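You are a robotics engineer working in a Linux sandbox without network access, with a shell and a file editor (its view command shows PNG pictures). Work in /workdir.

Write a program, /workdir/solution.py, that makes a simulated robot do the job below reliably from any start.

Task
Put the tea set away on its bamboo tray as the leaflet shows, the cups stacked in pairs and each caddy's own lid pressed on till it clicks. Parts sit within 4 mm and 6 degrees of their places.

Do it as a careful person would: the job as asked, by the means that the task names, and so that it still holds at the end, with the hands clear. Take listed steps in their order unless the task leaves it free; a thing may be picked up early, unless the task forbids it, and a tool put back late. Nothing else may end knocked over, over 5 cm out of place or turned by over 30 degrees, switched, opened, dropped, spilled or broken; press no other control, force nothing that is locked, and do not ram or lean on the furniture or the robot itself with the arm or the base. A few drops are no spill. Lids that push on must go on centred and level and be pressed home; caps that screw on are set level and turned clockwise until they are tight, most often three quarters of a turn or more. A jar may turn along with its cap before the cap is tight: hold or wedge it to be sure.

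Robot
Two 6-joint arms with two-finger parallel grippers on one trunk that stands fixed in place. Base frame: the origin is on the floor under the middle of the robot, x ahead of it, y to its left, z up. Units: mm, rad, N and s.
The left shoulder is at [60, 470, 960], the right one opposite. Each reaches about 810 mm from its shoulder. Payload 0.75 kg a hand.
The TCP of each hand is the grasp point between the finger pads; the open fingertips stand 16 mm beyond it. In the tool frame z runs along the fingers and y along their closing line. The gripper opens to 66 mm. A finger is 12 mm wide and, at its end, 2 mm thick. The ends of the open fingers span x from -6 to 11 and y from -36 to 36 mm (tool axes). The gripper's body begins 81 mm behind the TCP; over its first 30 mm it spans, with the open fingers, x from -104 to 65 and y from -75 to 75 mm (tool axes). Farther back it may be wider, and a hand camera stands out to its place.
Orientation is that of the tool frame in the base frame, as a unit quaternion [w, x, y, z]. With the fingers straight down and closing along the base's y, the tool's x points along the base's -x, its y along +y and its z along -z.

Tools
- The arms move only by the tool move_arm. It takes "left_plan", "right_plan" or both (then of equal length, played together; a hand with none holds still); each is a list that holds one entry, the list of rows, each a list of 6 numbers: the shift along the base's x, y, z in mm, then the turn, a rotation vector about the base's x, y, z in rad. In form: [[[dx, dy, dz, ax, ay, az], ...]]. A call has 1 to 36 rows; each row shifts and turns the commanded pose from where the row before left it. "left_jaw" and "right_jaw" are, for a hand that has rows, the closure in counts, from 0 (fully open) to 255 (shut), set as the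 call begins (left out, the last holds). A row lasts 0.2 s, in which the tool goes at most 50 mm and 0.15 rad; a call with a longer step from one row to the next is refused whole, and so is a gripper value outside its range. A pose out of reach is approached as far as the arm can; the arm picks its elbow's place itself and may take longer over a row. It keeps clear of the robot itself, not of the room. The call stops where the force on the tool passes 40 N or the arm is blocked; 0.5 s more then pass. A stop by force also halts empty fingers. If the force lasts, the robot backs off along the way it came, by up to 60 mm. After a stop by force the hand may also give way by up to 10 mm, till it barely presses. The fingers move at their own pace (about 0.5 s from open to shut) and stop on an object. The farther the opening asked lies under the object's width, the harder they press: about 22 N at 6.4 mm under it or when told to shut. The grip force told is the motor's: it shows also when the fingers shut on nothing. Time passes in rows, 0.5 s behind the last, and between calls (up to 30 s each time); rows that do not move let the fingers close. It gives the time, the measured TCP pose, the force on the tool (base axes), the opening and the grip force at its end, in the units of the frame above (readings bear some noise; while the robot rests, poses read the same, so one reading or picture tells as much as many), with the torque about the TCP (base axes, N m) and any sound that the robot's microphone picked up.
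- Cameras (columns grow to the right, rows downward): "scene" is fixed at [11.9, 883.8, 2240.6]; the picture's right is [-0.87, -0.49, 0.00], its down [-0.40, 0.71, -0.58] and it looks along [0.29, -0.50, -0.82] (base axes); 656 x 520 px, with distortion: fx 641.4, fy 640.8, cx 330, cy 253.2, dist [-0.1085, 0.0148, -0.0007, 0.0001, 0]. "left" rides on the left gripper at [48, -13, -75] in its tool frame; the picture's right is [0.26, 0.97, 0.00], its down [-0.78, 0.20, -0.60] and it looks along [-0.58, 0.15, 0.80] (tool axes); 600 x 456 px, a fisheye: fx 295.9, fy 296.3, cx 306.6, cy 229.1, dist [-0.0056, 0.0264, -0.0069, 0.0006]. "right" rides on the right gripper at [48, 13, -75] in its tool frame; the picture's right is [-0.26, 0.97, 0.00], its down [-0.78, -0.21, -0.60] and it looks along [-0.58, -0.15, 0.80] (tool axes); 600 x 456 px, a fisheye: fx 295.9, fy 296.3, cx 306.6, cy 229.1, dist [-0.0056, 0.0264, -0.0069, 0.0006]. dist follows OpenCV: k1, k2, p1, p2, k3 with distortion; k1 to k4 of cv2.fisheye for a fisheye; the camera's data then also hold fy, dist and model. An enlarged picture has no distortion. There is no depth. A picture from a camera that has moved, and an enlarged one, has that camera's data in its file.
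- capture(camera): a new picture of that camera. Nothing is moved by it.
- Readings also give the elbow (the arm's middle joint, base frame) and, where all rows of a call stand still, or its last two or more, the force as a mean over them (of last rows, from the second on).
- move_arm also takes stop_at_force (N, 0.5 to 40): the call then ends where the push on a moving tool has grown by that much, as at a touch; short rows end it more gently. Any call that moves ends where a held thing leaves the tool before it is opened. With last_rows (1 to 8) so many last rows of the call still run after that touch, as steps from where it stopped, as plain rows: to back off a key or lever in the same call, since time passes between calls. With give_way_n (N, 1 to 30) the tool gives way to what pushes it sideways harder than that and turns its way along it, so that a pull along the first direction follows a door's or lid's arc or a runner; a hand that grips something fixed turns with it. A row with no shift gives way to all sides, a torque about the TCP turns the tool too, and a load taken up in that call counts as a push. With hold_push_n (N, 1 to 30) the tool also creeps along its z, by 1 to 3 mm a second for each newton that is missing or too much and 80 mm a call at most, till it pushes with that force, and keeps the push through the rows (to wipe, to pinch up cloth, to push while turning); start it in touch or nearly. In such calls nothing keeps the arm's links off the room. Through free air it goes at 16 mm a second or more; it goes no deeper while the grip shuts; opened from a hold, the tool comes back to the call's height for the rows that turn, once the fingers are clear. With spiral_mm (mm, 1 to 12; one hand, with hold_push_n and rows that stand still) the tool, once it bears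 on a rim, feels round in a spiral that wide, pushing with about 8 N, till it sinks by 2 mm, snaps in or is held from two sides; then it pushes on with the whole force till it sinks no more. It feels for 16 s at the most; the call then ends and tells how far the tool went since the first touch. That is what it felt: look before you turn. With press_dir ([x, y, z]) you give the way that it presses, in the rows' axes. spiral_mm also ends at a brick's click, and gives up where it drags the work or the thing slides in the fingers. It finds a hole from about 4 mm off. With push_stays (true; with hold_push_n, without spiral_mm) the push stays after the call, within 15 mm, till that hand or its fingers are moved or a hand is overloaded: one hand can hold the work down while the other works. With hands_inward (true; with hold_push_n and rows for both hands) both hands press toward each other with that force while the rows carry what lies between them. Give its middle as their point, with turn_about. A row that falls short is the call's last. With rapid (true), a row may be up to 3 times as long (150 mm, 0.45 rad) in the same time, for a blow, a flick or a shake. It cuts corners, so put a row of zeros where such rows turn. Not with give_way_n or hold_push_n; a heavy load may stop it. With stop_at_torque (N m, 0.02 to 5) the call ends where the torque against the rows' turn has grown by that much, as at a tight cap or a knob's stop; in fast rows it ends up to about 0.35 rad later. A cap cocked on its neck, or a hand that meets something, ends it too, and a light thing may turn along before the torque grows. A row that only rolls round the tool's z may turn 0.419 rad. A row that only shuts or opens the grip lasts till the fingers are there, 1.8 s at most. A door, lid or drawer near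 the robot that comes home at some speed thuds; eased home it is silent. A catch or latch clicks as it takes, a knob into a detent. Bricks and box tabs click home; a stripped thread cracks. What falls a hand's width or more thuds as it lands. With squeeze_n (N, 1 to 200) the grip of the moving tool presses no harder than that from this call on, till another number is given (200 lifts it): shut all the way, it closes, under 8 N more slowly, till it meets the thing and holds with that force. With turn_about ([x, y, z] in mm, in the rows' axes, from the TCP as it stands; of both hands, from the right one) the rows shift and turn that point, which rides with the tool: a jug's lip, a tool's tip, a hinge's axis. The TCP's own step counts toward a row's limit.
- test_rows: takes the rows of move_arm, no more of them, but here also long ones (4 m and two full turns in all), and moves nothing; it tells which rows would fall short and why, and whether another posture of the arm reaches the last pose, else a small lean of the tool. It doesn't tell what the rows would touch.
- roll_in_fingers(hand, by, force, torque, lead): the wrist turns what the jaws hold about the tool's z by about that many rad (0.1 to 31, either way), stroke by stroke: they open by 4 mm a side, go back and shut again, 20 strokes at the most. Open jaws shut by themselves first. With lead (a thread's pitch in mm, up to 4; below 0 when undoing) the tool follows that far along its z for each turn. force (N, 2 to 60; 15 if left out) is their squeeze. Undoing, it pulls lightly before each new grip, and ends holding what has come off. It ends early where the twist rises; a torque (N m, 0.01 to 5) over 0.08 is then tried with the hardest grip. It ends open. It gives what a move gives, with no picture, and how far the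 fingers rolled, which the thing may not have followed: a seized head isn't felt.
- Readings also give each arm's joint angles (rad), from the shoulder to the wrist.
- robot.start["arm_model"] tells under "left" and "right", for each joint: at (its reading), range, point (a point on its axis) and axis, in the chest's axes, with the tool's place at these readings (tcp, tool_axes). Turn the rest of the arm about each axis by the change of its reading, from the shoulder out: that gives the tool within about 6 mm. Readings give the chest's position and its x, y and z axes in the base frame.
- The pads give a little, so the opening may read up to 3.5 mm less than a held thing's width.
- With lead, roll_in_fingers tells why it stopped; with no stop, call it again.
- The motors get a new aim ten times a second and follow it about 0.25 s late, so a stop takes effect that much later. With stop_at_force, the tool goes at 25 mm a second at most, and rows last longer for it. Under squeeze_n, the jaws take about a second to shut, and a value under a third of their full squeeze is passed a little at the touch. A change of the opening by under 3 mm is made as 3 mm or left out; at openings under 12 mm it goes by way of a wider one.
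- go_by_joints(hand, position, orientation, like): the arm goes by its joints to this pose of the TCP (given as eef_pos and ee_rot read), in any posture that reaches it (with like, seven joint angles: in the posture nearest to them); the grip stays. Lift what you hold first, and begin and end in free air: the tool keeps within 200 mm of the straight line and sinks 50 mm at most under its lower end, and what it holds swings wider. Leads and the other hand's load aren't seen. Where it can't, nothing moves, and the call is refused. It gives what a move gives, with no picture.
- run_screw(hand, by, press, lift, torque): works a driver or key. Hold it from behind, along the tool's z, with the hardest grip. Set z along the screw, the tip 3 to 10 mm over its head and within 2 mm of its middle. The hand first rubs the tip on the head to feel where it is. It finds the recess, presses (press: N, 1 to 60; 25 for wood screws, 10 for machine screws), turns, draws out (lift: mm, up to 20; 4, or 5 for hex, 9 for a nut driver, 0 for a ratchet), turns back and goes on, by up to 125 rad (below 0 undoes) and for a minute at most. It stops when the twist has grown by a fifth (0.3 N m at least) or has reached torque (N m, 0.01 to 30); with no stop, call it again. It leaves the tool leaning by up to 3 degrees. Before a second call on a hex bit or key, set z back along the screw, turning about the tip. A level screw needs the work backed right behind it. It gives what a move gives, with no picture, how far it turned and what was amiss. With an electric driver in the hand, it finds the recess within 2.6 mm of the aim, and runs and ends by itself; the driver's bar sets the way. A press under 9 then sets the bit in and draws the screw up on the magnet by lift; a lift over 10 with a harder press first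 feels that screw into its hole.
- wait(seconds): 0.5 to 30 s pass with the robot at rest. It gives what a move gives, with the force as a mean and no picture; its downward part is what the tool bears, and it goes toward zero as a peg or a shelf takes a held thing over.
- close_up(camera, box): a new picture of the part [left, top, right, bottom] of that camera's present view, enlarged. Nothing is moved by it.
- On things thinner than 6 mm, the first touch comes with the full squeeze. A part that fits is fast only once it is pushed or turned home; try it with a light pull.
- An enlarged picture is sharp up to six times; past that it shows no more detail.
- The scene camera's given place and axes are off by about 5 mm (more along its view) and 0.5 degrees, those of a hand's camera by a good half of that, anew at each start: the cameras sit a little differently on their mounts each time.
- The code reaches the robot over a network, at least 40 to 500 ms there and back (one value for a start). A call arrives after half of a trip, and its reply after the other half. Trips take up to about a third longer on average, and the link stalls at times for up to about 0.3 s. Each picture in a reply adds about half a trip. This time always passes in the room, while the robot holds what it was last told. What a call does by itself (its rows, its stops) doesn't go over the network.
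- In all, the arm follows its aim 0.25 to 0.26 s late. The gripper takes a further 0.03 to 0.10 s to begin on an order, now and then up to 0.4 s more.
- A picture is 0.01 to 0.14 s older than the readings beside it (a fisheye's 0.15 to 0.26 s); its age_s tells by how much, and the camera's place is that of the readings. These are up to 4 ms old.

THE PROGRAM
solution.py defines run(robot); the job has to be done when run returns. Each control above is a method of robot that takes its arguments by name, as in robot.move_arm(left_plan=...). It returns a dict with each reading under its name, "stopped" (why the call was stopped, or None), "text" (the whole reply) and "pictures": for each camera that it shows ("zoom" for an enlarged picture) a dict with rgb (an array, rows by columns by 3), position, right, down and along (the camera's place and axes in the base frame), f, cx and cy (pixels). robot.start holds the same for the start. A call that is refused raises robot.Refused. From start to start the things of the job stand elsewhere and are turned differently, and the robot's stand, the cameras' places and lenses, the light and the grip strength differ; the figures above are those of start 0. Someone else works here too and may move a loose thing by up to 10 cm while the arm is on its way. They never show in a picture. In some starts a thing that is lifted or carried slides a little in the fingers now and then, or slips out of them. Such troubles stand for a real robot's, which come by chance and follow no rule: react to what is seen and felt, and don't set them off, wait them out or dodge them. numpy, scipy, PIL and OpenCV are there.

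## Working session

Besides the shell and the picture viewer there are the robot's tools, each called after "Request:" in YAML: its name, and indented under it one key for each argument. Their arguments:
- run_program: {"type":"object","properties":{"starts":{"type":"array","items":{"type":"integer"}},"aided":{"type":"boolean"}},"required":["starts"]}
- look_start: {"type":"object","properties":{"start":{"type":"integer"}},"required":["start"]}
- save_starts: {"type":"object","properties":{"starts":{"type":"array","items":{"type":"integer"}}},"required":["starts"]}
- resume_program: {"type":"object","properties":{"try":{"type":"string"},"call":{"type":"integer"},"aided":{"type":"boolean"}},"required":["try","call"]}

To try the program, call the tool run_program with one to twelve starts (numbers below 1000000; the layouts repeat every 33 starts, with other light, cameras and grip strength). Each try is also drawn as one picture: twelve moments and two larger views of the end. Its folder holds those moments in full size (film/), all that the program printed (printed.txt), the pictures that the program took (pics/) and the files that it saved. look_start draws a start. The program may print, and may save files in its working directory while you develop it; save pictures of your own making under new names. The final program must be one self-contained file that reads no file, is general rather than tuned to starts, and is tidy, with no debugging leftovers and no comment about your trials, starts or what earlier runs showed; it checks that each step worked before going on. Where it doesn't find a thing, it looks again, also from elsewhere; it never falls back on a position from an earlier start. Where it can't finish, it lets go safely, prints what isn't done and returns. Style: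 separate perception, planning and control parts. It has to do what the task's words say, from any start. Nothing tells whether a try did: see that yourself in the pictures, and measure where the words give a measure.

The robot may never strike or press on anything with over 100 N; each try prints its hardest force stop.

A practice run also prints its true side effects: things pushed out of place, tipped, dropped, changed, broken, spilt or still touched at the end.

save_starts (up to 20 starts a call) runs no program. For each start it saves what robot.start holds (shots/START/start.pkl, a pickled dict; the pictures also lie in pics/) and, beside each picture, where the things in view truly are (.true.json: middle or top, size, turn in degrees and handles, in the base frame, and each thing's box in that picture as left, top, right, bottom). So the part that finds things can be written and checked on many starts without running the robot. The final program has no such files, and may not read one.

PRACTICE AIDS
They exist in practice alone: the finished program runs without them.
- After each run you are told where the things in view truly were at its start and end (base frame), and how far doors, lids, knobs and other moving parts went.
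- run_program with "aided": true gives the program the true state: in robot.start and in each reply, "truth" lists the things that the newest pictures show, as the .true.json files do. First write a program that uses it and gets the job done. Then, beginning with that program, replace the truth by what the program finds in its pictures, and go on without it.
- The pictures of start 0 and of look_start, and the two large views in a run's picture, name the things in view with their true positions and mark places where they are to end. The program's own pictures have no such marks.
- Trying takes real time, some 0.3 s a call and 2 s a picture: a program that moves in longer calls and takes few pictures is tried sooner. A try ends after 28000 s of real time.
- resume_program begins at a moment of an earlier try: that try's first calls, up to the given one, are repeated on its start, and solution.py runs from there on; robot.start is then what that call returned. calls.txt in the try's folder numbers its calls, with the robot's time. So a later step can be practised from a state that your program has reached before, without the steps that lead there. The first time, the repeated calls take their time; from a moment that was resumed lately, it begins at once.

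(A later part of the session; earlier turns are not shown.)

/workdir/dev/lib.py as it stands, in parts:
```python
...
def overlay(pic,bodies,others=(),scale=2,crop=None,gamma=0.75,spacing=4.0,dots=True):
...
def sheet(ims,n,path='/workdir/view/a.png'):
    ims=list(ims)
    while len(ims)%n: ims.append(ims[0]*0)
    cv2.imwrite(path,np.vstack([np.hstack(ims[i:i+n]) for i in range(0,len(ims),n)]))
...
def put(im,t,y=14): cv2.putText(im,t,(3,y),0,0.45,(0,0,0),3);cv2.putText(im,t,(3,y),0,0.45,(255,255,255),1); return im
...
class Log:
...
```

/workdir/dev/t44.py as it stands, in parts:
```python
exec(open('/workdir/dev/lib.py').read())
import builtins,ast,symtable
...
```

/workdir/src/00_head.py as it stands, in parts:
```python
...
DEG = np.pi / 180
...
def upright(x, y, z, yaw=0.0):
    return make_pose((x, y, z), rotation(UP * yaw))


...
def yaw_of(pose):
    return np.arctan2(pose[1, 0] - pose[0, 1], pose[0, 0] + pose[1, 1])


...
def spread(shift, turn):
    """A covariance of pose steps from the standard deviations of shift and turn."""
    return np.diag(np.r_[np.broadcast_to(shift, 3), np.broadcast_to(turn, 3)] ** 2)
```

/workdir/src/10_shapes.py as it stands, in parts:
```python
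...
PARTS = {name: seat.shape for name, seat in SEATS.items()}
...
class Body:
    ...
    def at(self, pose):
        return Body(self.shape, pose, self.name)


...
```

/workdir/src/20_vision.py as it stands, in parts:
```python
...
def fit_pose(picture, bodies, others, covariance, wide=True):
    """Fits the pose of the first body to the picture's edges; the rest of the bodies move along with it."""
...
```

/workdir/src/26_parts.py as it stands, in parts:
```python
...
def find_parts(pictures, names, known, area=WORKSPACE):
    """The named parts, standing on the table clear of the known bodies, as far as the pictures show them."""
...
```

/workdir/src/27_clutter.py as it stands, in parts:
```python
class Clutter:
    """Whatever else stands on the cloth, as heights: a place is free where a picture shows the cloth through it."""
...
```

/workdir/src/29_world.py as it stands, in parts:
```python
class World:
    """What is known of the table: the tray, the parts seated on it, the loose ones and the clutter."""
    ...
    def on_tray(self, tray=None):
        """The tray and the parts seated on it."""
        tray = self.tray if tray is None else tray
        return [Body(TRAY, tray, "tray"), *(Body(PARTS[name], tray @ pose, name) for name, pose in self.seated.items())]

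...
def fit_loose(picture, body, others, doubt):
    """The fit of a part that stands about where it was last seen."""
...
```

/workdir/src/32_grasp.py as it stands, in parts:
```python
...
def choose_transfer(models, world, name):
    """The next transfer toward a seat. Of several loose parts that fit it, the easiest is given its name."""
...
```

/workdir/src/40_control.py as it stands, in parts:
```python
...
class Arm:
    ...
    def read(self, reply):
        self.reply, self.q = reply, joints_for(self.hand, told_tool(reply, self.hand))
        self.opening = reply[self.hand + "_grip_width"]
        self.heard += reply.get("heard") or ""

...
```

Request:
run_program:
  starts: [100,101,102,103,104,105,106,107,108,109,110,111]

```text
start 100: the program ran to its end; ended at 940 s after 418 calls; force stops 0; side effects: none; picture: runs/018_start100/film.png
truly, at the start (base frame, mm): bamboo tea tray middle [493.0, -55.0, 753.0], turned -90.0 degrees; small clay pot middle [564.0, 199.0, 765.0], turned -28.0 degrees; steel infuser middle [433.0, 174.0, 759.0], turned -12.0 degrees; clay pot lid middle [546.0, 293.0, 753.0], turned 9.0 degrees; small pitcher middle [337.0, 130.0, 771.0], turned -76.0 degrees; tasting cup middle [329.0, 260.0, 756.0], turned 90.0 degrees; tasting cup middle [359.0, -152.0, 756.0], turned -11.0 degrees; tasting cup middle [621.0, -76.0, 756.0], turned 154.0 degrees; tasting cup middle [323.0, 46.0, 756.0], turned 115.0 degrees; green caddy middle [329.0, -284.0, 771.0], turned 147.0 degrees; red caddy middle [542.0, -297.0, 771.0], turned -26.0 degrees; green caddy lid middle [444.0, -253.0, 748.0], turned 77.0 degrees; red caddy lid middle [665.0, -369.0, 748.0], turned -12.0 degrees; battery candle middle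 [388.0, 365.0, 775.0], turned -90.0 degrees
truly, at the end (base frame, mm): bamboo tea tray middle [493.0, -55.0, 753.0], turned -90.0 degrees; small clay pot middle [530.0, 2.0, 775.0], turned -90.0 degrees; steel infuser middle [531.0, 2.0, 789.0], turned -59.0 degrees; clay pot lid middle [532.0, 2.0, 816.0], turned -57.0 degrees; small pitcher middle [530.0, -120.0, 781.0], turned -89.0 degrees; tasting cup middle [450.0, 35.0, 790.0], turned 55.0 degrees; tasting cup middle [449.0, -26.0, 766.0], turned -8.0 degrees; tasting cup middle [448.0, -25.0, 790.0], turned -132.0 degrees; tasting cup middle [449.0, 35.0, 766.0], turned 126.0 degrees; green caddy middle [449.0, -88.0, 781.0], turned 177.0 degrees; red caddy middle [449.0, -148.0, 781.0], turned 4.0 degrees; green caddy lid middle [449.0, -88.0, 808.0], turned 83.0 degrees; red caddy lid middle [449.0, -148.0, 808.0], turned 13.0 degrees; battery candle middle [388.0, 365.0, 775.0], turned -90.0 degrees; candle cup middle [373.0, 435.0, 757.0], turned -90.0 degrees; drip pan middle [388.0, 520.0, 746.0], turned -90.0 degrees
The tea set is put away.
calls 418 pics 114 cpu 139

start 101: the program ran to its end; ended at 908 s after 423 calls; force stops 0; side effects: none; picture: runs/018_start101/film.png
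truly, at the start (base frame, mm): bamboo tea tray middle [500.0, 46.0, 753.0], turned 1.0 degrees; small clay pot middle [547.0, 292.0, 765.0], turned 130.0 degrees; steel infuser middle [440.0, 354.0, 759.0], turned -52.0 degrees; clay pot lid middle [401.0, 215.0, 753.0], turned 79.0 degrees; small pitcher middle [315.0, 258.0, 771.0], turned 68.0 degrees; tasting cup middle [303.0, 114.0, 756.0], turned 130.0 degrees; tasting cup middle [354.0, -145.0, 756.0], turned -79.0 degrees; tasting cup middle [492.0, -201.0, 756.0], turned 142.0 degrees; tasting cup middle [517.0, -278.0, 756.0], turned -74.0 degrees; green caddy middle [278.0, -191.0, 771.0], turned 94.0 degrees; red caddy middle [602.0, -267.0, 771.0], turned -3.0 degrees; green caddy lid middle [327.0, -278.0, 748.0], turned 107.0 degrees; red caddy lid middle [296.0, -12.0, 748.0], turned 164.0 degrees; battery candle middle [388.0, 415.0, 775.0], turned -90.0 degrees
truly, at the end (base frame, mm): bamboo tea tray middle [500.0, 46.0, 753.0], turned 1.0 degrees; small clay pot middle [442.0, 83.0, 775.0], turned 1.0 degrees; steel infuser middle [443.0, 82.0, 789.0], turned -81.0 degrees; clay pot lid middle [442.0, 82.0, 816.0], turned 69.0 degrees; small pitcher middle [563.0, 85.0, 781.0], turned 1.0 degrees; tasting cup middle [409.0, -1.0, 766.0], turned 131.0 degrees; tasting cup middle [409.0, -1.0, 790.0], turned -78.0 degrees; tasting cup middle [473.0, 2.0, 790.0], turned 161.0 degrees; tasting cup middle [473.0, 1.0, 766.0], turned -49.0 degrees; green caddy middle [533.0, 4.0, 781.0], turned 108.0 degrees; red caddy middle [593.0, 4.0, 781.0], turned 58.0 degrees; green caddy lid middle [533.0, 4.0, 808.0], turned 168.0 degrees; red caddy lid middle [593.0, 4.0, 808.0], turned 140.0 degrees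; battery candle middle [388.0, 415.0, 775.0], turned -90.0 degrees; gourd finial middle [308.0, 525.0, 759.0], turned -90.0 degrees; candle cup middle [373.0, 485.0, 757.0], turned -90.0 degrees
The tea set is put away.
calls 423 pics 116 cpu 124

start 102: the program ran to its end; ended at 1210 s after 532 calls; force stops 0; side effects: none; picture: runs/018_start102/film.png
truly, at the start (base frame, mm): bamboo tea tray middle [536.0, 12.0, 753.0], turned -93.0 degrees; small clay pot middle [478.0, 221.0, 765.0], turned 68.0 degrees; steel infuser middle [335.0, 191.0, 759.0], turned -116.0 degrees; clay pot lid middle [581.0, 268.0, 753.0], turned 86.0 degrees; small pitcher middle [283.0, 306.0, 771.0], turned 79.0 degrees; tasting cup middle [364.0, 302.0, 756.0], turned -53.0 degrees; tasting cup middle [315.0, 82.0, 756.0], turned 103.0 degrees; tasting cup middle [376.0, -78.0, 756.0], turned -12.0 degrees; tasting cup middle [428.0, -304.0, 756.0], turned -117.0 degrees; green caddy middle [538.0, -311.0, 771.0], turned 5.0 degrees; red caddy middle [644.0, -197.0, 771.0], turned 103.0 degrees; green caddy lid middle [272.0, -236.0, 748.0], turned 75.0 degrees; red caddy lid middle [494.0, -212.0, 748.0], turned -36.0 degrees; battery candle middle [388.0, 415.0, 775.0], turned -90.0 degrees
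truly, at the end (base frame, mm): bamboo tea tray middle [536.0, 13.0, 753.0], turned -92.0 degrees; small clay pot middle [576.0, 67.0, 775.0], turned -94.0 degrees; steel infuser middle [576.0, 66.0, 789.0], turned -160.0 degrees; clay pot lid middle [576.0, 66.0, 816.0], turned 42.0 degrees; small pitcher middle [572.0, -53.0, 781.0], turned -91.0 degrees; tasting cup middle [493.0, 42.0, 766.0], turned -116.0 degrees; tasting cup middle [496.0, 105.0, 766.0], turned 118.0 degrees; tasting cup middle [492.0, 42.0, 790.0], turned 4.0 degrees; tasting cup middle [497.0, 104.0, 790.0], turned -62.0 degrees; green caddy middle [490.0, -19.0, 781.0], turned 38.0 degrees; red caddy middle [488.0, -79.0, 781.0], turned 122.0 degrees; green caddy lid middle [490.0, -19.0, 808.0], turned 23.0 degrees; red caddy lid middle [488.0, -79.0, 808.0], turned -26.0 degrees; battery candle middle [388.0, 415.0, 775.0], turned -90.0 degrees; gourd finial middle [308.0, 525.0, 759.0], turned -90.0 degrees; candle cup middle [373.0, 485.0, 757.0], turned -90.0 degrees
Taking stock again: the pitcher is not where it was
The tea set is put away.
calls 532 pics 149 cpu 194

start 103: the program ran to its end; ended at 961 s after 472 calls; force stops 0; side effects: none; picture: runs/018_start103/film.png
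truly, at the start (base frame, mm): bamboo tea tray middle [531.0, 19.0, 753.0], turned 81.0 degrees; small clay pot middle [657.0, 278.0, 765.0], turned -122.0 degrees; steel infuser middle [475.0, 203.0, 759.0], turned -14.0 degrees; clay pot lid middle [512.0, 284.0, 753.0], turned 117.0 degrees; small pitcher middle [376.0, 243.0, 771.0], turned -7.0 degrees; tasting cup middle [346.0, 93.0, 756.0], turned -178.0 degrees; tasting cup middle [343.0, 11.0, 756.0], turned 2.0 degrees; tasting cup middle [377.0, -71.0, 756.0], turned 101.0 degrees; tasting cup middle [351.0, -271.0, 756.0], turned 16.0 degrees; green caddy middle [308.0, -113.0, 771.0], turned 0.0 degrees; red caddy middle [576.0, -177.0, 771.0], turned 92.0 degrees; green caddy lid middle [562.0, -291.0, 748.0], turned -165.0 degrees; red caddy lid middle [427.0, -254.0, 748.0], turned 137.0 degrees; battery candle middle [388.0, 415.0, 775.0], turned -90.0 degrees
truly, at the end (base frame, mm): bamboo tea tray middle [531.0, 19.0, 753.0], turned 81.0 degrees; small clay pot middle [485.0, -32.0, 775.0], turned 82.0 degrees; steel infuser middle [485.0, -32.0, 789.0], turned 13.0 degrees; clay pot lid middle [486.0, -32.0, 816.0], turned 133.0 degrees; small pitcher middle [504.0, 89.0, 781.0], turned 80.0 degrees; tasting cup middle [572.0, -14.0, 790.0], turned 144.0 degrees; tasting cup middle [561.0, -77.0, 766.0], turned -25.0 degrees; tasting cup middle [562.0, -77.0, 790.0], turned 129.0 degrees; tasting cup middle [571.0, -15.0, 766.0], turned -30.0 degrees; green caddy middle [580.0, 45.0, 781.0], turned 16.0 degrees; red caddy middle [588.0, 104.0, 781.0], turned 139.0 degrees; green caddy lid middle [580.0, 45.0, 808.0], turned 173.0 degrees; red caddy lid middle [588.0, 104.0, 808.0],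 turned -166.0 degrees; battery candle middle [388.0, 415.0, 775.0], turned -90.0 degrees; gourd finial middle [308.0, 525.0, 759.0], turned -90.0 degrees; candle cup middle [373.0, 485.0, 757.0], turned -90.0 degrees
The tea set is put away.
calls 472 pics 126 cpu 160

start 104: the program did not end by itself; ended at 160 s after 60 calls; force stops 0; side effects: none; picture: runs/018_start104/film.png
truly, at the start (base frame, mm): bamboo tea tray middle [491.0, 43.0, 753.0], turned 179.0 degrees; small clay pot middle [529.0, 389.0, 765.0], turned -18.0 degrees; steel infuser middle [412.0, 395.0, 759.0], turned -177.0 degrees; clay pot lid middle [321.0, 262.0, 753.0], turned 146.0 degrees; small pitcher middle [536.0, 191.0, 771.0], turned -61.0 degrees; tasting cup middle [472.0, 286.0, 756.0], turned -128.0 degrees; tasting cup middle [318.0, 168.0, 756.0], turned -86.0 degrees; tasting cup middle [279.0, 35.0, 756.0], turned -180.0 degrees; tasting cup middle [286.0, -120.0, 756.0], turned -32.0 degrees; green caddy middle [444.0, -92.0, 771.0], turned 104.0 degrees; red caddy middle [599.0, -214.0, 771.0], turned 136.0 degrees; green caddy lid middle [346.0, -250.0, 748.0], turned -74.0 degrees; red caddy lid middle [494.0, -168.0, 748.0], turned -87.0 degrees; battery candle middle [388.0, 465.0, 775.0], turned -90.0 degrees; candle cup middle [373.0, 535.0, 757.0], turned -90.0 degrees
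truly, at the end (base frame, mm): bamboo tea tray middle [491.0, 43.0, 753.0], turned 179.0 degrees; small clay pot middle [529.0, 389.0, 765.0], turned -18.0 degrees; steel infuser middle [412.0, 395.0, 759.0], turned -177.0 degrees; clay pot lid middle [321.0, 262.0, 753.0], turned 146.0 degrees; small pitcher middle [536.0, 191.0, 771.0], turned -61.0 degrees; tasting cup middle [472.0, 286.0, 756.0], turned -128.0 degrees; tasting cup middle [318.0, 168.0, 756.0], turned -86.0 degrees; tasting cup middle [279.0, 35.0, 756.0], turned -180.0 degrees; tasting cup middle [286.0, -120.0, 756.0], turned -32.0 degrees; green caddy middle [444.0, -92.0, 771.0], turned 104.0 degrees; red caddy middle [599.0, -214.0, 771.0], turned 136.0 degrees; green caddy lid middle [346.0, -250.0, 748.0], turned -74.0 degrees; red caddy lid middle [494.0, -168.0, 748.0], turned -87.0 degrees; lantern roof middle [528.0, 540.0, 772.0], turned -80.0 degrees; battery candle middle [388.0, 465.0, 775.0], turned -90.0 degrees; candle cup middle [373.0, 535.0, 757.0], turned -90.0 degrees

start 105: the program ran to its end; ended at 1079 s after 491 calls; force stops 0; side effects: none; picture: runs/018_start105/film.png
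truly, at the start (base frame, mm): bamboo tea tray middle [538.0, 23.0, 753.0], turned -90.0 degrees; small clay pot middle [548.0, 240.0, 765.0], turned -50.0 degrees; steel infuser middle [398.0, 96.0, 759.0], turned -157.0 degrees; clay pot lid middle [566.0, -164.0, 753.0], turned 84.0 degrees; small pitcher middle [425.0, 269.0, 771.0], turned -156.0 degrees; tasting cup middle [404.0, 173.0, 756.0], turned -168.0 degrees; tasting cup middle [367.0, -89.0, 756.0], turned -85.0 degrees; tasting cup middle [394.0, -267.0, 756.0], turned -173.0 degrees; tasting cup middle [316.0, -314.0, 756.0], turned 145.0 degrees; green caddy middle [478.0, -263.0, 771.0], turned 144.0 degrees; red caddy middle [669.0, -198.0, 771.0], turned 114.0 degrees; green caddy lid middle [430.0, -164.0, 748.0], turned -45.0 degrees; red caddy lid middle [420.0, -347.0, 748.0], turned 44.0 degrees; battery candle middle [438.0, 365.0, 775.0], turned -90.0 degrees
truly, at the end (base frame, mm): bamboo tea tray middle [538.0, 22.0, 753.0], turned -91.0 degrees; small clay pot middle [578.0, 77.0, 775.0], turned -90.0 degrees; steel infuser middle [578.0, 75.0, 789.0], turned -110.0 degrees; clay pot lid middle [578.0, 74.0, 816.0], turned 107.0 degrees; small pitcher middle [574.0, -44.0, 781.0], turned -90.0 degrees; tasting cup middle [495.0, 112.0, 766.0], turned -163.0 degrees; tasting cup middle [495.0, 51.0, 766.0], turned -67.0 degrees; tasting cup middle [495.0, 52.0, 790.0], turned -101.0 degrees; tasting cup middle [496.0, 112.0, 790.0], turned -175.0 degrees; green caddy middle [493.0, -10.0, 781.0], turned 132.0 degrees; red caddy middle [493.0, -70.0, 781.0], turned 150.0 degrees; green caddy lid middle [493.0, -10.0, 808.0], turned -76.0 degrees; red caddy lid middle [493.0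, -70.0, 808.0], turned 37.0 degrees; gourd finial middle [358.0, 475.0, 759.0], turned -90.0 degrees; battery candle middle [438.0, 365.0, 775.0], turned -90.0 degrees; candle cup middle [423.0, 435.0, 757.0], turned -90.0 degrees
The tea set is put away.
calls 491 pics 133 cpu 179

start 106: the program did not end by itself; ended at 151 s after 59 calls; force stops 0; side effects: none; picture: runs/018_start106/film.png
truly, at the start (base frame, mm): bamboo tea tray middle [543.0, 45.0, 753.0], turned -90.0 degrees; small clay pot middle [598.0, 352.0, 765.0], turned -11.0 degrees; steel infuser middle [480.0, 360.0, 759.0], turned 71.0 degrees; clay pot lid middle [520.0, 261.0, 753.0], turned -122.0 degrees; small pitcher middle [381.0, 176.0, 771.0], turned 20.0 degrees; tasting cup middle [650.0, 246.0, 756.0], turned -92.0 degrees; tasting cup middle [325.0, 72.0, 756.0], turned -63.0 degrees; tasting cup middle [403.0, 72.0, 756.0], turned -34.0 degrees; tasting cup middle [397.0, -64.0, 756.0], turned 70.0 degrees; green caddy middle [671.0, 157.0, 771.0], turned -98.0 degrees; red caddy middle [691.0, -193.0, 771.0], turned -144.0 degrees; green caddy lid middle [519.0, -229.0, 748.0], turned -45.0 degrees; red caddy lid middle [499.0, -140.0, 748.0], turned 21.0 degrees; battery candle middle [438.0, 465.0, 775.0], turned -90.0 degrees; candle cup middle [423.0, 535.0, 757.0], turned -90.0 degrees
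truly, at the end (base frame, mm): bamboo tea tray middle [543.0, 45.0, 753.0], turned -90.0 degrees; small clay pot middle [598.0, 352.0, 765.0], turned -11.0 degrees; steel infuser middle [480.0, 360.0, 759.0], turned 71.0 degrees; clay pot lid middle [520.0, 261.0, 753.0], turned -122.0 degrees; small pitcher middle [381.0, 176.0, 771.0], turned 20.0 degrees; tasting cup middle [650.0, 246.0, 756.0], turned -92.0 degrees; tasting cup middle [325.0, 72.0, 756.0], turned -63.0 degrees; tasting cup middle [403.0, 72.0, 756.0], turned -34.0 degrees; tasting cup middle [397.0, -64.0, 756.0], turned 70.0 degrees; green caddy middle [671.0, 157.0, 771.0], turned -98.0 degrees; red caddy middle [691.0, -193.0, 771.0], turned -144.0 degrees; green caddy lid middle [519.0, -229.0, 748.0], turned -45.0 degrees; red caddy lid middle [499.0, -140.0, 748.0], turned 21.0 degrees; leaflet middle [840.0, 130.0, 873.0], turned -90.0 degrees; battery candle middle [438.0, 465.0, 775.0], turned -90.0 degrees

start 107: the program ran to its end; ended at 247 s after 81 calls; force stops 0; side effects: none; picture: runs/018_start107/film.png
truly, at the start (base frame, mm): bamboo tea tray middle [493.0, -5.0, 753.0], turned -90.0 degrees; small clay pot middle [602.0, 172.0, 765.0], turned 173.0 degrees; steel infuser middle [312.0, 227.0, 759.0], turned -8.0 degrees; clay pot lid middle [530.0, 339.0, 753.0], turned 174.0 degrees; small pitcher middle [356.0, 144.0, 771.0], turned 127.0 degrees; tasting cup middle [482.0, 186.0, 756.0], turned -10.0 degrees; tasting cup middle [353.0, -45.0, 756.0], turned 98.0 degrees; tasting cup middle [331.0, -126.0, 756.0], turned 49.0 degrees; tasting cup middle [320.0, -233.0, 756.0], turned 90.0 degrees; green caddy middle [615.0, 73.0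, 771.0], turned -174.0 degrees; red caddy middle [628.0, -267.0, 771.0], turned -148.0 degrees; green caddy lid middle [616.0, -124.0, 748.0], turned -7.0 degrees; red caddy lid middle [416.0, -211.0, 748.0], turned 100.0 degrees; battery candle middle [388.0, 415.0, 775.0], turned -90.0 degrees; candle cup middle [373.0, 485.0, 757.0], turned -90.0 degrees
truly, at the end (base frame, mm): bamboo tea tray middle [493.0, -5.0, 753.0], turned -90.0 degrees; small clay pot middle [602.0, 172.0, 765.0], turned 173.0 degrees; steel infuser middle [312.0, 227.0, 759.0], turned -8.0 degrees; clay pot lid middle [530.0, 339.0, 753.0], turned 174.0 degrees; small pitcher middle [356.0, 144.0, 771.0], turned 127.0 degrees; tasting cup middle [482.0, 186.0, 756.0], turned -10.0 degrees; tasting cup middle [353.0, -45.0, 756.0], turned 98.0 degrees; tasting cup middle [331.0, -126.0, 756.0], turned 49.0 degrees; tasting cup middle [320.0, -233.0, 756.0], turned 90.0 degrees; green caddy middle [615.0, 73.0, 771.0], turned -174.0 degrees; red caddy middle [628.0, -267.0, 771.0], turned -148.0 degrees; green caddy lid middle [616.0, -124.0, 748.0], turned -7.0 degrees; red caddy lid middle [416.0, -211.0, 748.0], turned 100.0 degrees; battery candle middle [388.0, 415.0, 775.0], turned -90.0 degrees; gourd finial middle [308.0, 525.0, 759.0], turned -90.0 degrees; candle cup middle [373.0, 485.0, 757.0], turned -90.0 degrees
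Giving up: the pot could not be seated
Not done: pot, pitcher, infuser, pot lid, outer cup, inner cup, outer top cup, inner top cup, green caddy, red caddy, green lid, red lid
calls 81 pics 36 cpu 88

start 108: the program ran to its end; ended at 1214 s after 532 calls; force stops 0; side effects: none; picture: runs/018_start108/film.png
truly, at the start (base frame, mm): bamboo tea tray middle [543.0, -55.0, 753.0], turned -90.0 degrees; small clay pot middle [397.0, 37.0, 765.0], turned 95.0 degrees; steel infuser middle [547.0, 116.0, 759.0], turned -3.0 degrees; clay pot lid middle [492.0, 305.0, 753.0], turned 102.0 degrees; small pitcher middle [327.0, 259.0, 771.0], turned -79.0 degrees; tasting cup middle [356.0, 180.0, 756.0], turned -30.0 degrees; tasting cup middle [550.0, 217.0, 756.0], turned 4.0 degrees; tasting cup middle [413.0, -73.0, 756.0], turned 123.0 degrees; tasting cup middle [365.0, -206.0, 756.0], turned -18.0 degrees; green caddy middle [602.0, -266.0, 771.0], turned 90.0 degrees; red caddy middle [512.0, -287.0, 771.0], turned -88.0 degrees; green caddy lid middle [434.0, -310.0, 748.0], turned -77.0 degrees; red caddy lid middle [727.0, -334.0, 748.0], turned 108.0 degrees; battery candle middle [438.0, 365.0, 775.0], turned -90.0 degrees; candle cup middle [423.0, 435.0, 757.0], turned -90.0 degrees; gourd finial middle [358.0, 475.0, 759.0], turned -90.0 degrees
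truly, at the end (base frame, mm): bamboo tea tray middle [543.0, -55.0, 753.0], turned -90.0 degrees; small clay pot middle [582.0, 0.0, 775.0], turned -91.0 degrees; steel infuser middle [582.0, -2.0, 789.0], turned -50.0 degrees; clay pot lid middle [582.0, -3.0, 816.0], turned 24.0 degrees; small pitcher middle [581.0, -121.0, 781.0], turned -91.0 degrees; tasting cup middle [498.0, 36.0, 790.0], turned -59.0 degrees; tasting cup middle [499.0, 35.0, 766.0], turned -8.0 degrees; tasting cup middle [500.0, -26.0, 766.0], turned 135.0 degrees; tasting cup middle [500.0, -27.0, 790.0], turned 30.0 degrees; green caddy middle [498.0, -89.0, 781.0], turned 125.0 degrees; red caddy middle [498.0, -149.0, 781.0], turned -45.0 degrees; green caddy lid middle [498.0, -89.0, 808.0], turned -60.0 degrees; red caddy lid middle [498.0, -149.0, 808.0], turned 96.0 degrees; gourd finial middle [358.0, 475.0, 759.0], turned -90.0 degrees; battery candle middle [438.0, 365.0, 775.0], turned -90.0 degrees; candle cup middle [423.0, 435.0, 757.0], turned -90.0 degrees
Taking stock again: the infuser is not where it was
The tea set is put away.
calls 532 pics 148 cpu 179

start 109: the program did not end by itself; ended at 159 s after 60 calls; force stops 0; side effects: none; picture: runs/018_start109/film.png
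truly, at the start (base frame, mm): bamboo tea tray middle [459.0, -96.0, 753.0], turned -88.0 degrees; small clay pot middle [541.0, 204.0, 765.0], turned 98.0 degrees; steel infuser middle [599.0, 93.0, 759.0], turned 88.0 degrees; clay pot lid middle [307.0, 52.0, 753.0], turned 144.0 degrees; small pitcher middle [305.0, 136.0, 771.0], turned 159.0 degrees; tasting cup middle [388.0, 145.0, 756.0], turned 177.0 degrees; tasting cup middle [318.0, -170.0, 756.0], turned -124.0 degrees; tasting cup middle [314.0, -272.0, 756.0], turned 15.0 degrees; green caddy middle [580.0, -325.0, 771.0], turned 116.0 degrees; red caddy middle [492.0, -348.0, 771.0], turned 122.0 degrees; green caddy lid middle [678.0, -393.0, 748.0], turned -46.0 degrees; red caddy lid middle [409.0, -293.0, 748.0], turned 130.0 degrees; battery candle middle [388.0, 315.0, 775.0], turned -90.0 degrees; candle cup middle [373.0, 385.0, 757.0], turned -90.0 degrees; leaflet middle [784.0, -42.0, 873.0], turned -80.0 degrees
truly, at the end (base frame, mm): bamboo tea tray middle [459.0, -96.0, 753.0], turned -88.0 degrees; small clay pot middle [541.0, 204.0, 765.0], turned 98.0 degrees; steel infuser middle [599.0, 93.0, 759.0], turned 88.0 degrees; clay pot lid middle [307.0, 52.0, 753.0], turned 144.0 degrees; small pitcher middle [305.0, 136.0, 771.0], turned 159.0 degrees; tasting cup middle [388.0, 145.0, 756.0], turned 177.0 degrees; tasting cup middle [318.0, -170.0, 756.0], turned -124.0 degrees; tasting cup middle [608.0, -177.0, 756.0], turned -173.0 degrees; tasting cup middle [314.0, -272.0, 756.0], turned 15.0 degrees; green caddy middle [580.0, -325.0, 771.0], turned 116.0 degrees; red caddy middle [492.0, -348.0, 771.0], turned 122.0 degrees; green caddy lid middle [678.0, -393.0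, 748.0], turned -46.0 degrees; red caddy lid middle [409.0, -293.0, 748.0], turned 130.0 degrees; battery candle middle [388.0, 315.0, 775.0], turned -90.0 degrees; leaflet middle [784.0, -42.0, 873.0], turned -80.0 degrees; candle cup middle [373.0, 385.0, 757.0], turned -90.0 degrees

start 110: the program ran to its end; ended at 986 s after 417 calls; force stops 0; side effects: none; picture: runs/018_start110/film.png
truly, at the start (base frame, mm): bamboo tea tray middle [493.0, -3.0, 753.0], turned -80.0 degrees; small clay pot middle [315.0, 241.0, 765.0], turned 50.0 degrees; steel infuser middle [325.0, 374.0, 759.0], turned -4.0 degrees; clay pot lid middle [602.0, 228.0, 753.0], turned 101.0 degrees; small pitcher middle [560.0, 334.0, 771.0], turned 165.0 degrees; tasting cup middle [293.0, 142.0, 756.0], turned -94.0 degrees; tasting cup middle [305.0, 61.0, 756.0], turned 60.0 degrees; tasting cup middle [281.0, -121.0, 756.0], turned 91.0 degrees; tasting cup middle [439.0, -213.0, 756.0], turned -111.0 degrees; green caddy middle [612.0, -208.0, 771.0], turned -75.0 degrees; red caddy middle [588.0, -298.0, 771.0], turned -108.0 degrees; green caddy lid middle [539.0, -198.0, 748.0], turned -35.0 degrees; red caddy lid middle [339.0, -34.0, 748.0], turned -3.0 degrees; battery candle middle [388.0, 415.0, 775.0], turned -90.0 degrees
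truly, at the end (base frame, mm): bamboo tea tray middle [493.0, -3.0, 753.0], turned -80.0 degrees; small clay pot middle [522.0, 58.0, 775.0], turned -81.0 degrees; steel infuser middle [522.0, 56.0, 789.0], turned -79.0 degrees; clay pot lid middle [523.0, 55.0, 816.0], turned 81.0 degrees; small pitcher middle [541.0, -61.0, 781.0], turned -80.0 degrees; tasting cup middle [435.0, 78.0, 766.0], turned -86.0 degrees; tasting cup middle [446.0, 18.0, 766.0], turned 70.0 degrees; tasting cup middle [435.0, 77.0, 790.0], turned 113.0 degrees; tasting cup middle [446.0, 18.0, 790.0], turned -102.0 degrees; green caddy middle [455.0, -44.0, 781.0], turned -42.0 degrees; red caddy middle [466.0, -103.0, 781.0], turned -57.0 degrees; green caddy lid middle [455.0, -44.0, 808.0], turned -20.0 degrees; red caddy lid middle [466.0, -103.0, 808.0], turned -17.0 degrees; battery candle middle [388.0, 415.0, 775.0], turned -90.0 degrees; gourd finial middle [308.0, 525.0, 759.0], turned -90.0 degrees; candle cup middle [373.0, 485.0, 757.0], turned -90.0 degrees
The tea set is put away.
calls 417 pics 116 cpu 136

start 111: the program ran to its end; ended at 1226 s after 572 calls; force stops 0; side effects: none; picture: runs/018_start111/film.png
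truly, at the start (base frame, mm): bamboo tea tray middle [520.0, -65.0, 753.0], turned -84.0 degrees; small clay pot middle [568.0, 287.0, 765.0], turned 155.0 degrees; steel infuser middle [387.0, 303.0, 759.0], turned 124.0 degrees; clay pot lid middle [436.0, 162.0, 753.0], turned 7.0 degrees; small pitcher middle [333.0, 193.0, 771.0], turned 53.0 degrees; tasting cup middle [319.0, 42.0, 756.0], turned -93.0 degrees; tasting cup middle [370.0, -145.0, 756.0], turned 0.0 degrees; tasting cup middle [303.0, -260.0, 756.0], turned 63.0 degrees; tasting cup middle [418.0, -289.0, 756.0], turned -136.0 degrees; green caddy middle [366.0, -366.0, 771.0], turned -171.0 degrees; red caddy middle [566.0, -324.0, 771.0], turned -35.0 degrees; green caddy lid middle [584.0, -245.0, 748.0], turned -177.0 degrees; red caddy lid middle [292.0, -81.0, 748.0], turned -85.0 degrees; battery candle middle [388.0, 365.0, 775.0], turned -90.0 degrees; candle cup middle [373.0, 435.0, 757.0], turned -90.0 degrees
truly, at the end (base frame, mm): bamboo tea tray middle [520.0, -66.0, 753.0], turned -84.0 degrees; small clay pot middle [553.0, -7.0, 775.0], turned -84.0 degrees; steel infuser middle [554.0, -8.0, 789.0], turned 40.0 degrees; clay pot lid middle [554.0, -7.0, 816.0], turned -36.0 degrees; small pitcher middle [564.0, -127.0, 781.0], turned -83.0 degrees; tasting cup middle [467.0, 19.0, 766.0], turned -81.0 degrees; tasting cup middle [474.0, -43.0, 766.0], turned 2.0 degrees; tasting cup middle [475.0, -43.0, 790.0], turned 33.0 degrees; tasting cup middle [467.0, 18.0, 790.0], turned -57.0 degrees; green caddy middle [479.0, -104.0, 781.0], turned -129.0 degrees; red caddy middle [486.0, -164.0, 781.0], turned -8.0 degrees; green caddy lid middle [479.0, -104.0, 808.0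], turned 165.0 degrees; red caddy lid middle [486.0, -164.0, 808.0], turned -109.0 degrees; gourd finial middle [308.0, 475.0, 759.0], turned -90.0 degrees; battery candle middle [388.0, 365.0, 775.0], turned -90.0 degrees; candle cup middle [373.0, 435.0, 757.0], turned -90.0 degrees
Taking stock again: the pitcher is not where it was
Taking stock again: stopped in row 4 (right hand): the held thing left the tool; the commanded pose is now the measured one
The tea set is put away.
calls 572 pics 169 cpu 203
```

```bash
cd /workdir; ls runs/018_start104; cat runs/018_start104/printed.txt; tail -n 2 runs/018_start104/calls.txt | cut -c1-200; dmesg 2>/dev/null | tail -3; cat /sys/fs/cgroup/memory.events /sys/fs/cgroup/memory.max /sys/fs/cgroup/memory.peak 2>/dev/null; cut -c1-120 runs/018_start107/notes.txt | head -12; grep -B9 -A32 "left the tool" runs/018_start111/notes.txt | cut -c1-140
```

```text
calls.txt
film
film.png
pics
printed.txt
solution.py
59 158.8 s move_arm
60 159.4 s capture
0 #62 stock 
1 #62 plan pot left lean 15 cost 7.1 goal [474. 274. 740.]
2 #64 locate sup 0.66 n 203 [-0.4 -1.0 -1.2 | 0.0 0.0 179.8] 0
3 #64 plan pot left lean 20 cost 2.8 goal [535.  53. 750.]
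4 #66 locate sup 0.68 n 226 [0.0 0.9 0.4 | -0.0 -0.0 -179.7] 0
5 #66 plan pot left lean 15 cost 7.1 goal [474. 274. 740.]
6 #68 locate sup 0.65 n 205 [0.0 -0.9 -0.3 | 0.0 0.0 179.6] 0
7 #68 plan pot left lean 20 cost 2.8 goal [535.  53. 750.]
8 #70 locate sup 0.72 n 227 [-0.4 1.2 0.2 | -0.0 -0.0 -179.8] 0
9 #70 plan pot left lean 15 cost 7.0 goal [474. 274. 740.]
10 #72 locate sup 0.65 n 207 [0.4 -1.2 -0.1 | -0.0 -0.0 -179.9] 0
11 #72 plan pot left lean 20 cost 2.8 goal [535.  53. 750.]
152 #318 lowered [0.8 0.9 1.0 | 0.3 0.1 -0.2]
153 #322 tray sup 0.68 n 1169 [-0.3 0.3 -0.1 | -0.1 0.3 -0.0]
154 #322 seated sup 0.80 n 213 [-0.2 0.1 0.0 | -0.0 0.3 84.0] 0.2
155 #322 plan outer top cup right lean 20 cost 1.7 goal [467.  18. 774.]
156 #324 locate sup 0.87 n 179 [0.6 -1.0 0.0 | 0.0 0.0 -0.0] 0
157 #326 locate sup 0.84 n 222 [0.4 -0.1 0.1 | 0.0 0.0 -0.0] 0
158 #329 grasp [-0.6 -0.7 -0.6 | -0.2 0.1 0.2]
159 #330 closed 44.8 33.0
160 #332 in hand sup 0.85 n 243 [0.7 -0.5 0.4 | -0.3 -0.2 -0.0]
161 #333 reply {'stopped': 'stopped in row 4 (right hand): the held thing left the tool; the commanded pose is now the measured one'} 769.2
162 #333 mishap stopped in row 4 (right hand): the held thing left the tool; the commanded pose is now the measured one
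163 #373 align [(np.float64(0.75), 995), (np.float64(0.75), 680), (np.float64(0.81), 827), (np.float64(0.77), 547), (np.float64(0.7), 938), 
164 #373 review inner cup True 0.8 [-0.3 0.2 0.0 | 0.0 0.0 84.0]
165 #373 review outer cup True 0.8 [0.2 0.1 0.0 | 0.0 0.0 96.0]
166 #373 review pot lid True 0.8 [-0.2 0.1 0.0 | 0.0 0.0 36.0]
167 #373 review pitcher True 0.6 [1.1 -1.1 0.0 | 0.0 0.0 1.8]
168 #373 review outer top cup False 0.1 [-0.4 -0.0 0.0 | 0.0 0.0 -0.0]
169 #373 review inner top cup False 0.1 [0.2 -0.1 0.0 | 0.0 0.0 0.0]
170 #373 review green caddy False 0.1 [0.3 -0.1 0.0 | 0.0 0.0 0.0]
171 #373 review red caddy False 0.1 [-0.8 -0.1 0.0 | 0.0 0.0 -0.0]
172 #373 stock 
173 #373 plan outer top cup right lean 20 cost 1.7 goal [466.  17. 774.]
174 #376 locate sup 0.89 n 178 [0.9 -0.7 -0.0 | 0.0 0.0 -0.0] 0
175 #379 locate sup 0.88 n 222 [0.3 -0.4 0.0 | 0.0 0.0 -0.0] 0
176 #381 grasp [-0.2 -0.6 0.6 | 0.2 -0.0 -0.1]
177 #382 closed 44.2 32.9
178 #384 in hand sup 0.87 n 235 [0.4 -0.3 0.4 | -0.0 -0.2 -0.0]
179 #386 in hand sup 0.73 n 246 [0.3 0.7 -3.5 | 1.6 -0.9 0.0]
180 #386 tray sup 0.69 n 746 [-0.0 0.1 -0.8 | -0.0 0.1 0.1]
181 #386 base sup 0.63 n 137 [0.1 0.1 0. ]
182 #387 hover [0.3 0.8 1.6 | 0.2 0.0 0.1]
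183 #388 in hand sup 0.72 n 246 [0.0 0.1 -0.0 | 0.1 -0.0 0.0]
184 #388 tray sup 0.66 n 747 [0.4 0.1 -0.7 | -0.1 0.1 -0.0]
185 #388 base sup 0.56 n 144 [-0.  0.  0.]
186 #390 hover [0.2 -0.2 -1.5 | 0.1 0.0 0.1]
187 #391 entered [0.3 -0.0 -4.1 | 0.2 0.0 -0.1]
188 #392 lowered [0.4 0.0 1.3 | 0.2 -0.1 -0.1]
189 #396 tray sup 0.64 n 1015 [-0.0 -0.1 -0.6 | 0.1 -0.0 0.2]
190 #396 seated sup 0.74 n 242 [0.4 -0.3 0.6 | -0.0 0.2 156.0] 0.1
191 #396 plan inner top cup right lean 10 cost 1.0 goal [474. -45. 774.]
192 #398 locate sup 0.80 n 170 [0.4 -0.5 0.1 | 0.0 0.0 0.0] 0
193 #401 locate sup 0.72 n 212 [0.4 0.3 -0.4 | 0.0 0.0 -0.0] 0
194 #403 grasp [-0.6 -0.4 -0.5 | -0.2 0.3 -0.2]
```

```bash
cd /workdir && cat > dev/t45.py <<'E'
exec(open('/workdir/dev/lib.py').read())
import resource
L=Log('018_start107'); print(resource.getrusage(0).ru_maxrss/1000)
P=L[0][0]; w=World(L[0][1][0].pose); print(yaw_of([b for b in L[0][1] if b.name=='pot'][0].pose)/DEG)
for p in P: fit_pose(p,w.on_tray(),[],spread(10,.07))
print(resource.getrusage(0).ru_maxrss/1000)
f=find_parts(P,list(PARTS),w.on_tray()); print(resource.getrusage(0).ru_maxrss/1000)
c=Clutter(P,w.on_tray()); print(resource.getrusage(0).ru_maxrss/1000)
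w.loose=f; w.clutter=c; choose_transfer({p.model.hand:p.model for p in P},w,'pot'); print(resource.getrusage(0).ru_maxrss/1000)
ims=[]
for i in (2,4):
    v=L[i]
    for t in (0,np.pi):
        b=v[1][0].at(v[1][0].pose@upright(0,0,0,t)); f=fit_loose(v[0],b,v[2],2); ims.append(put(overlay(v[0],[b.at(f.pose)],v[2],crop=380,scale=3),'%.0f %.2f %d'%(yaw_of(f.pose)/DEG,f.support,f.count)))
sheet(ims,4)
E
python dev/t45.py
```

```text
86.72
173.03579001639474
543.312
568.1
657.5
657.5
```

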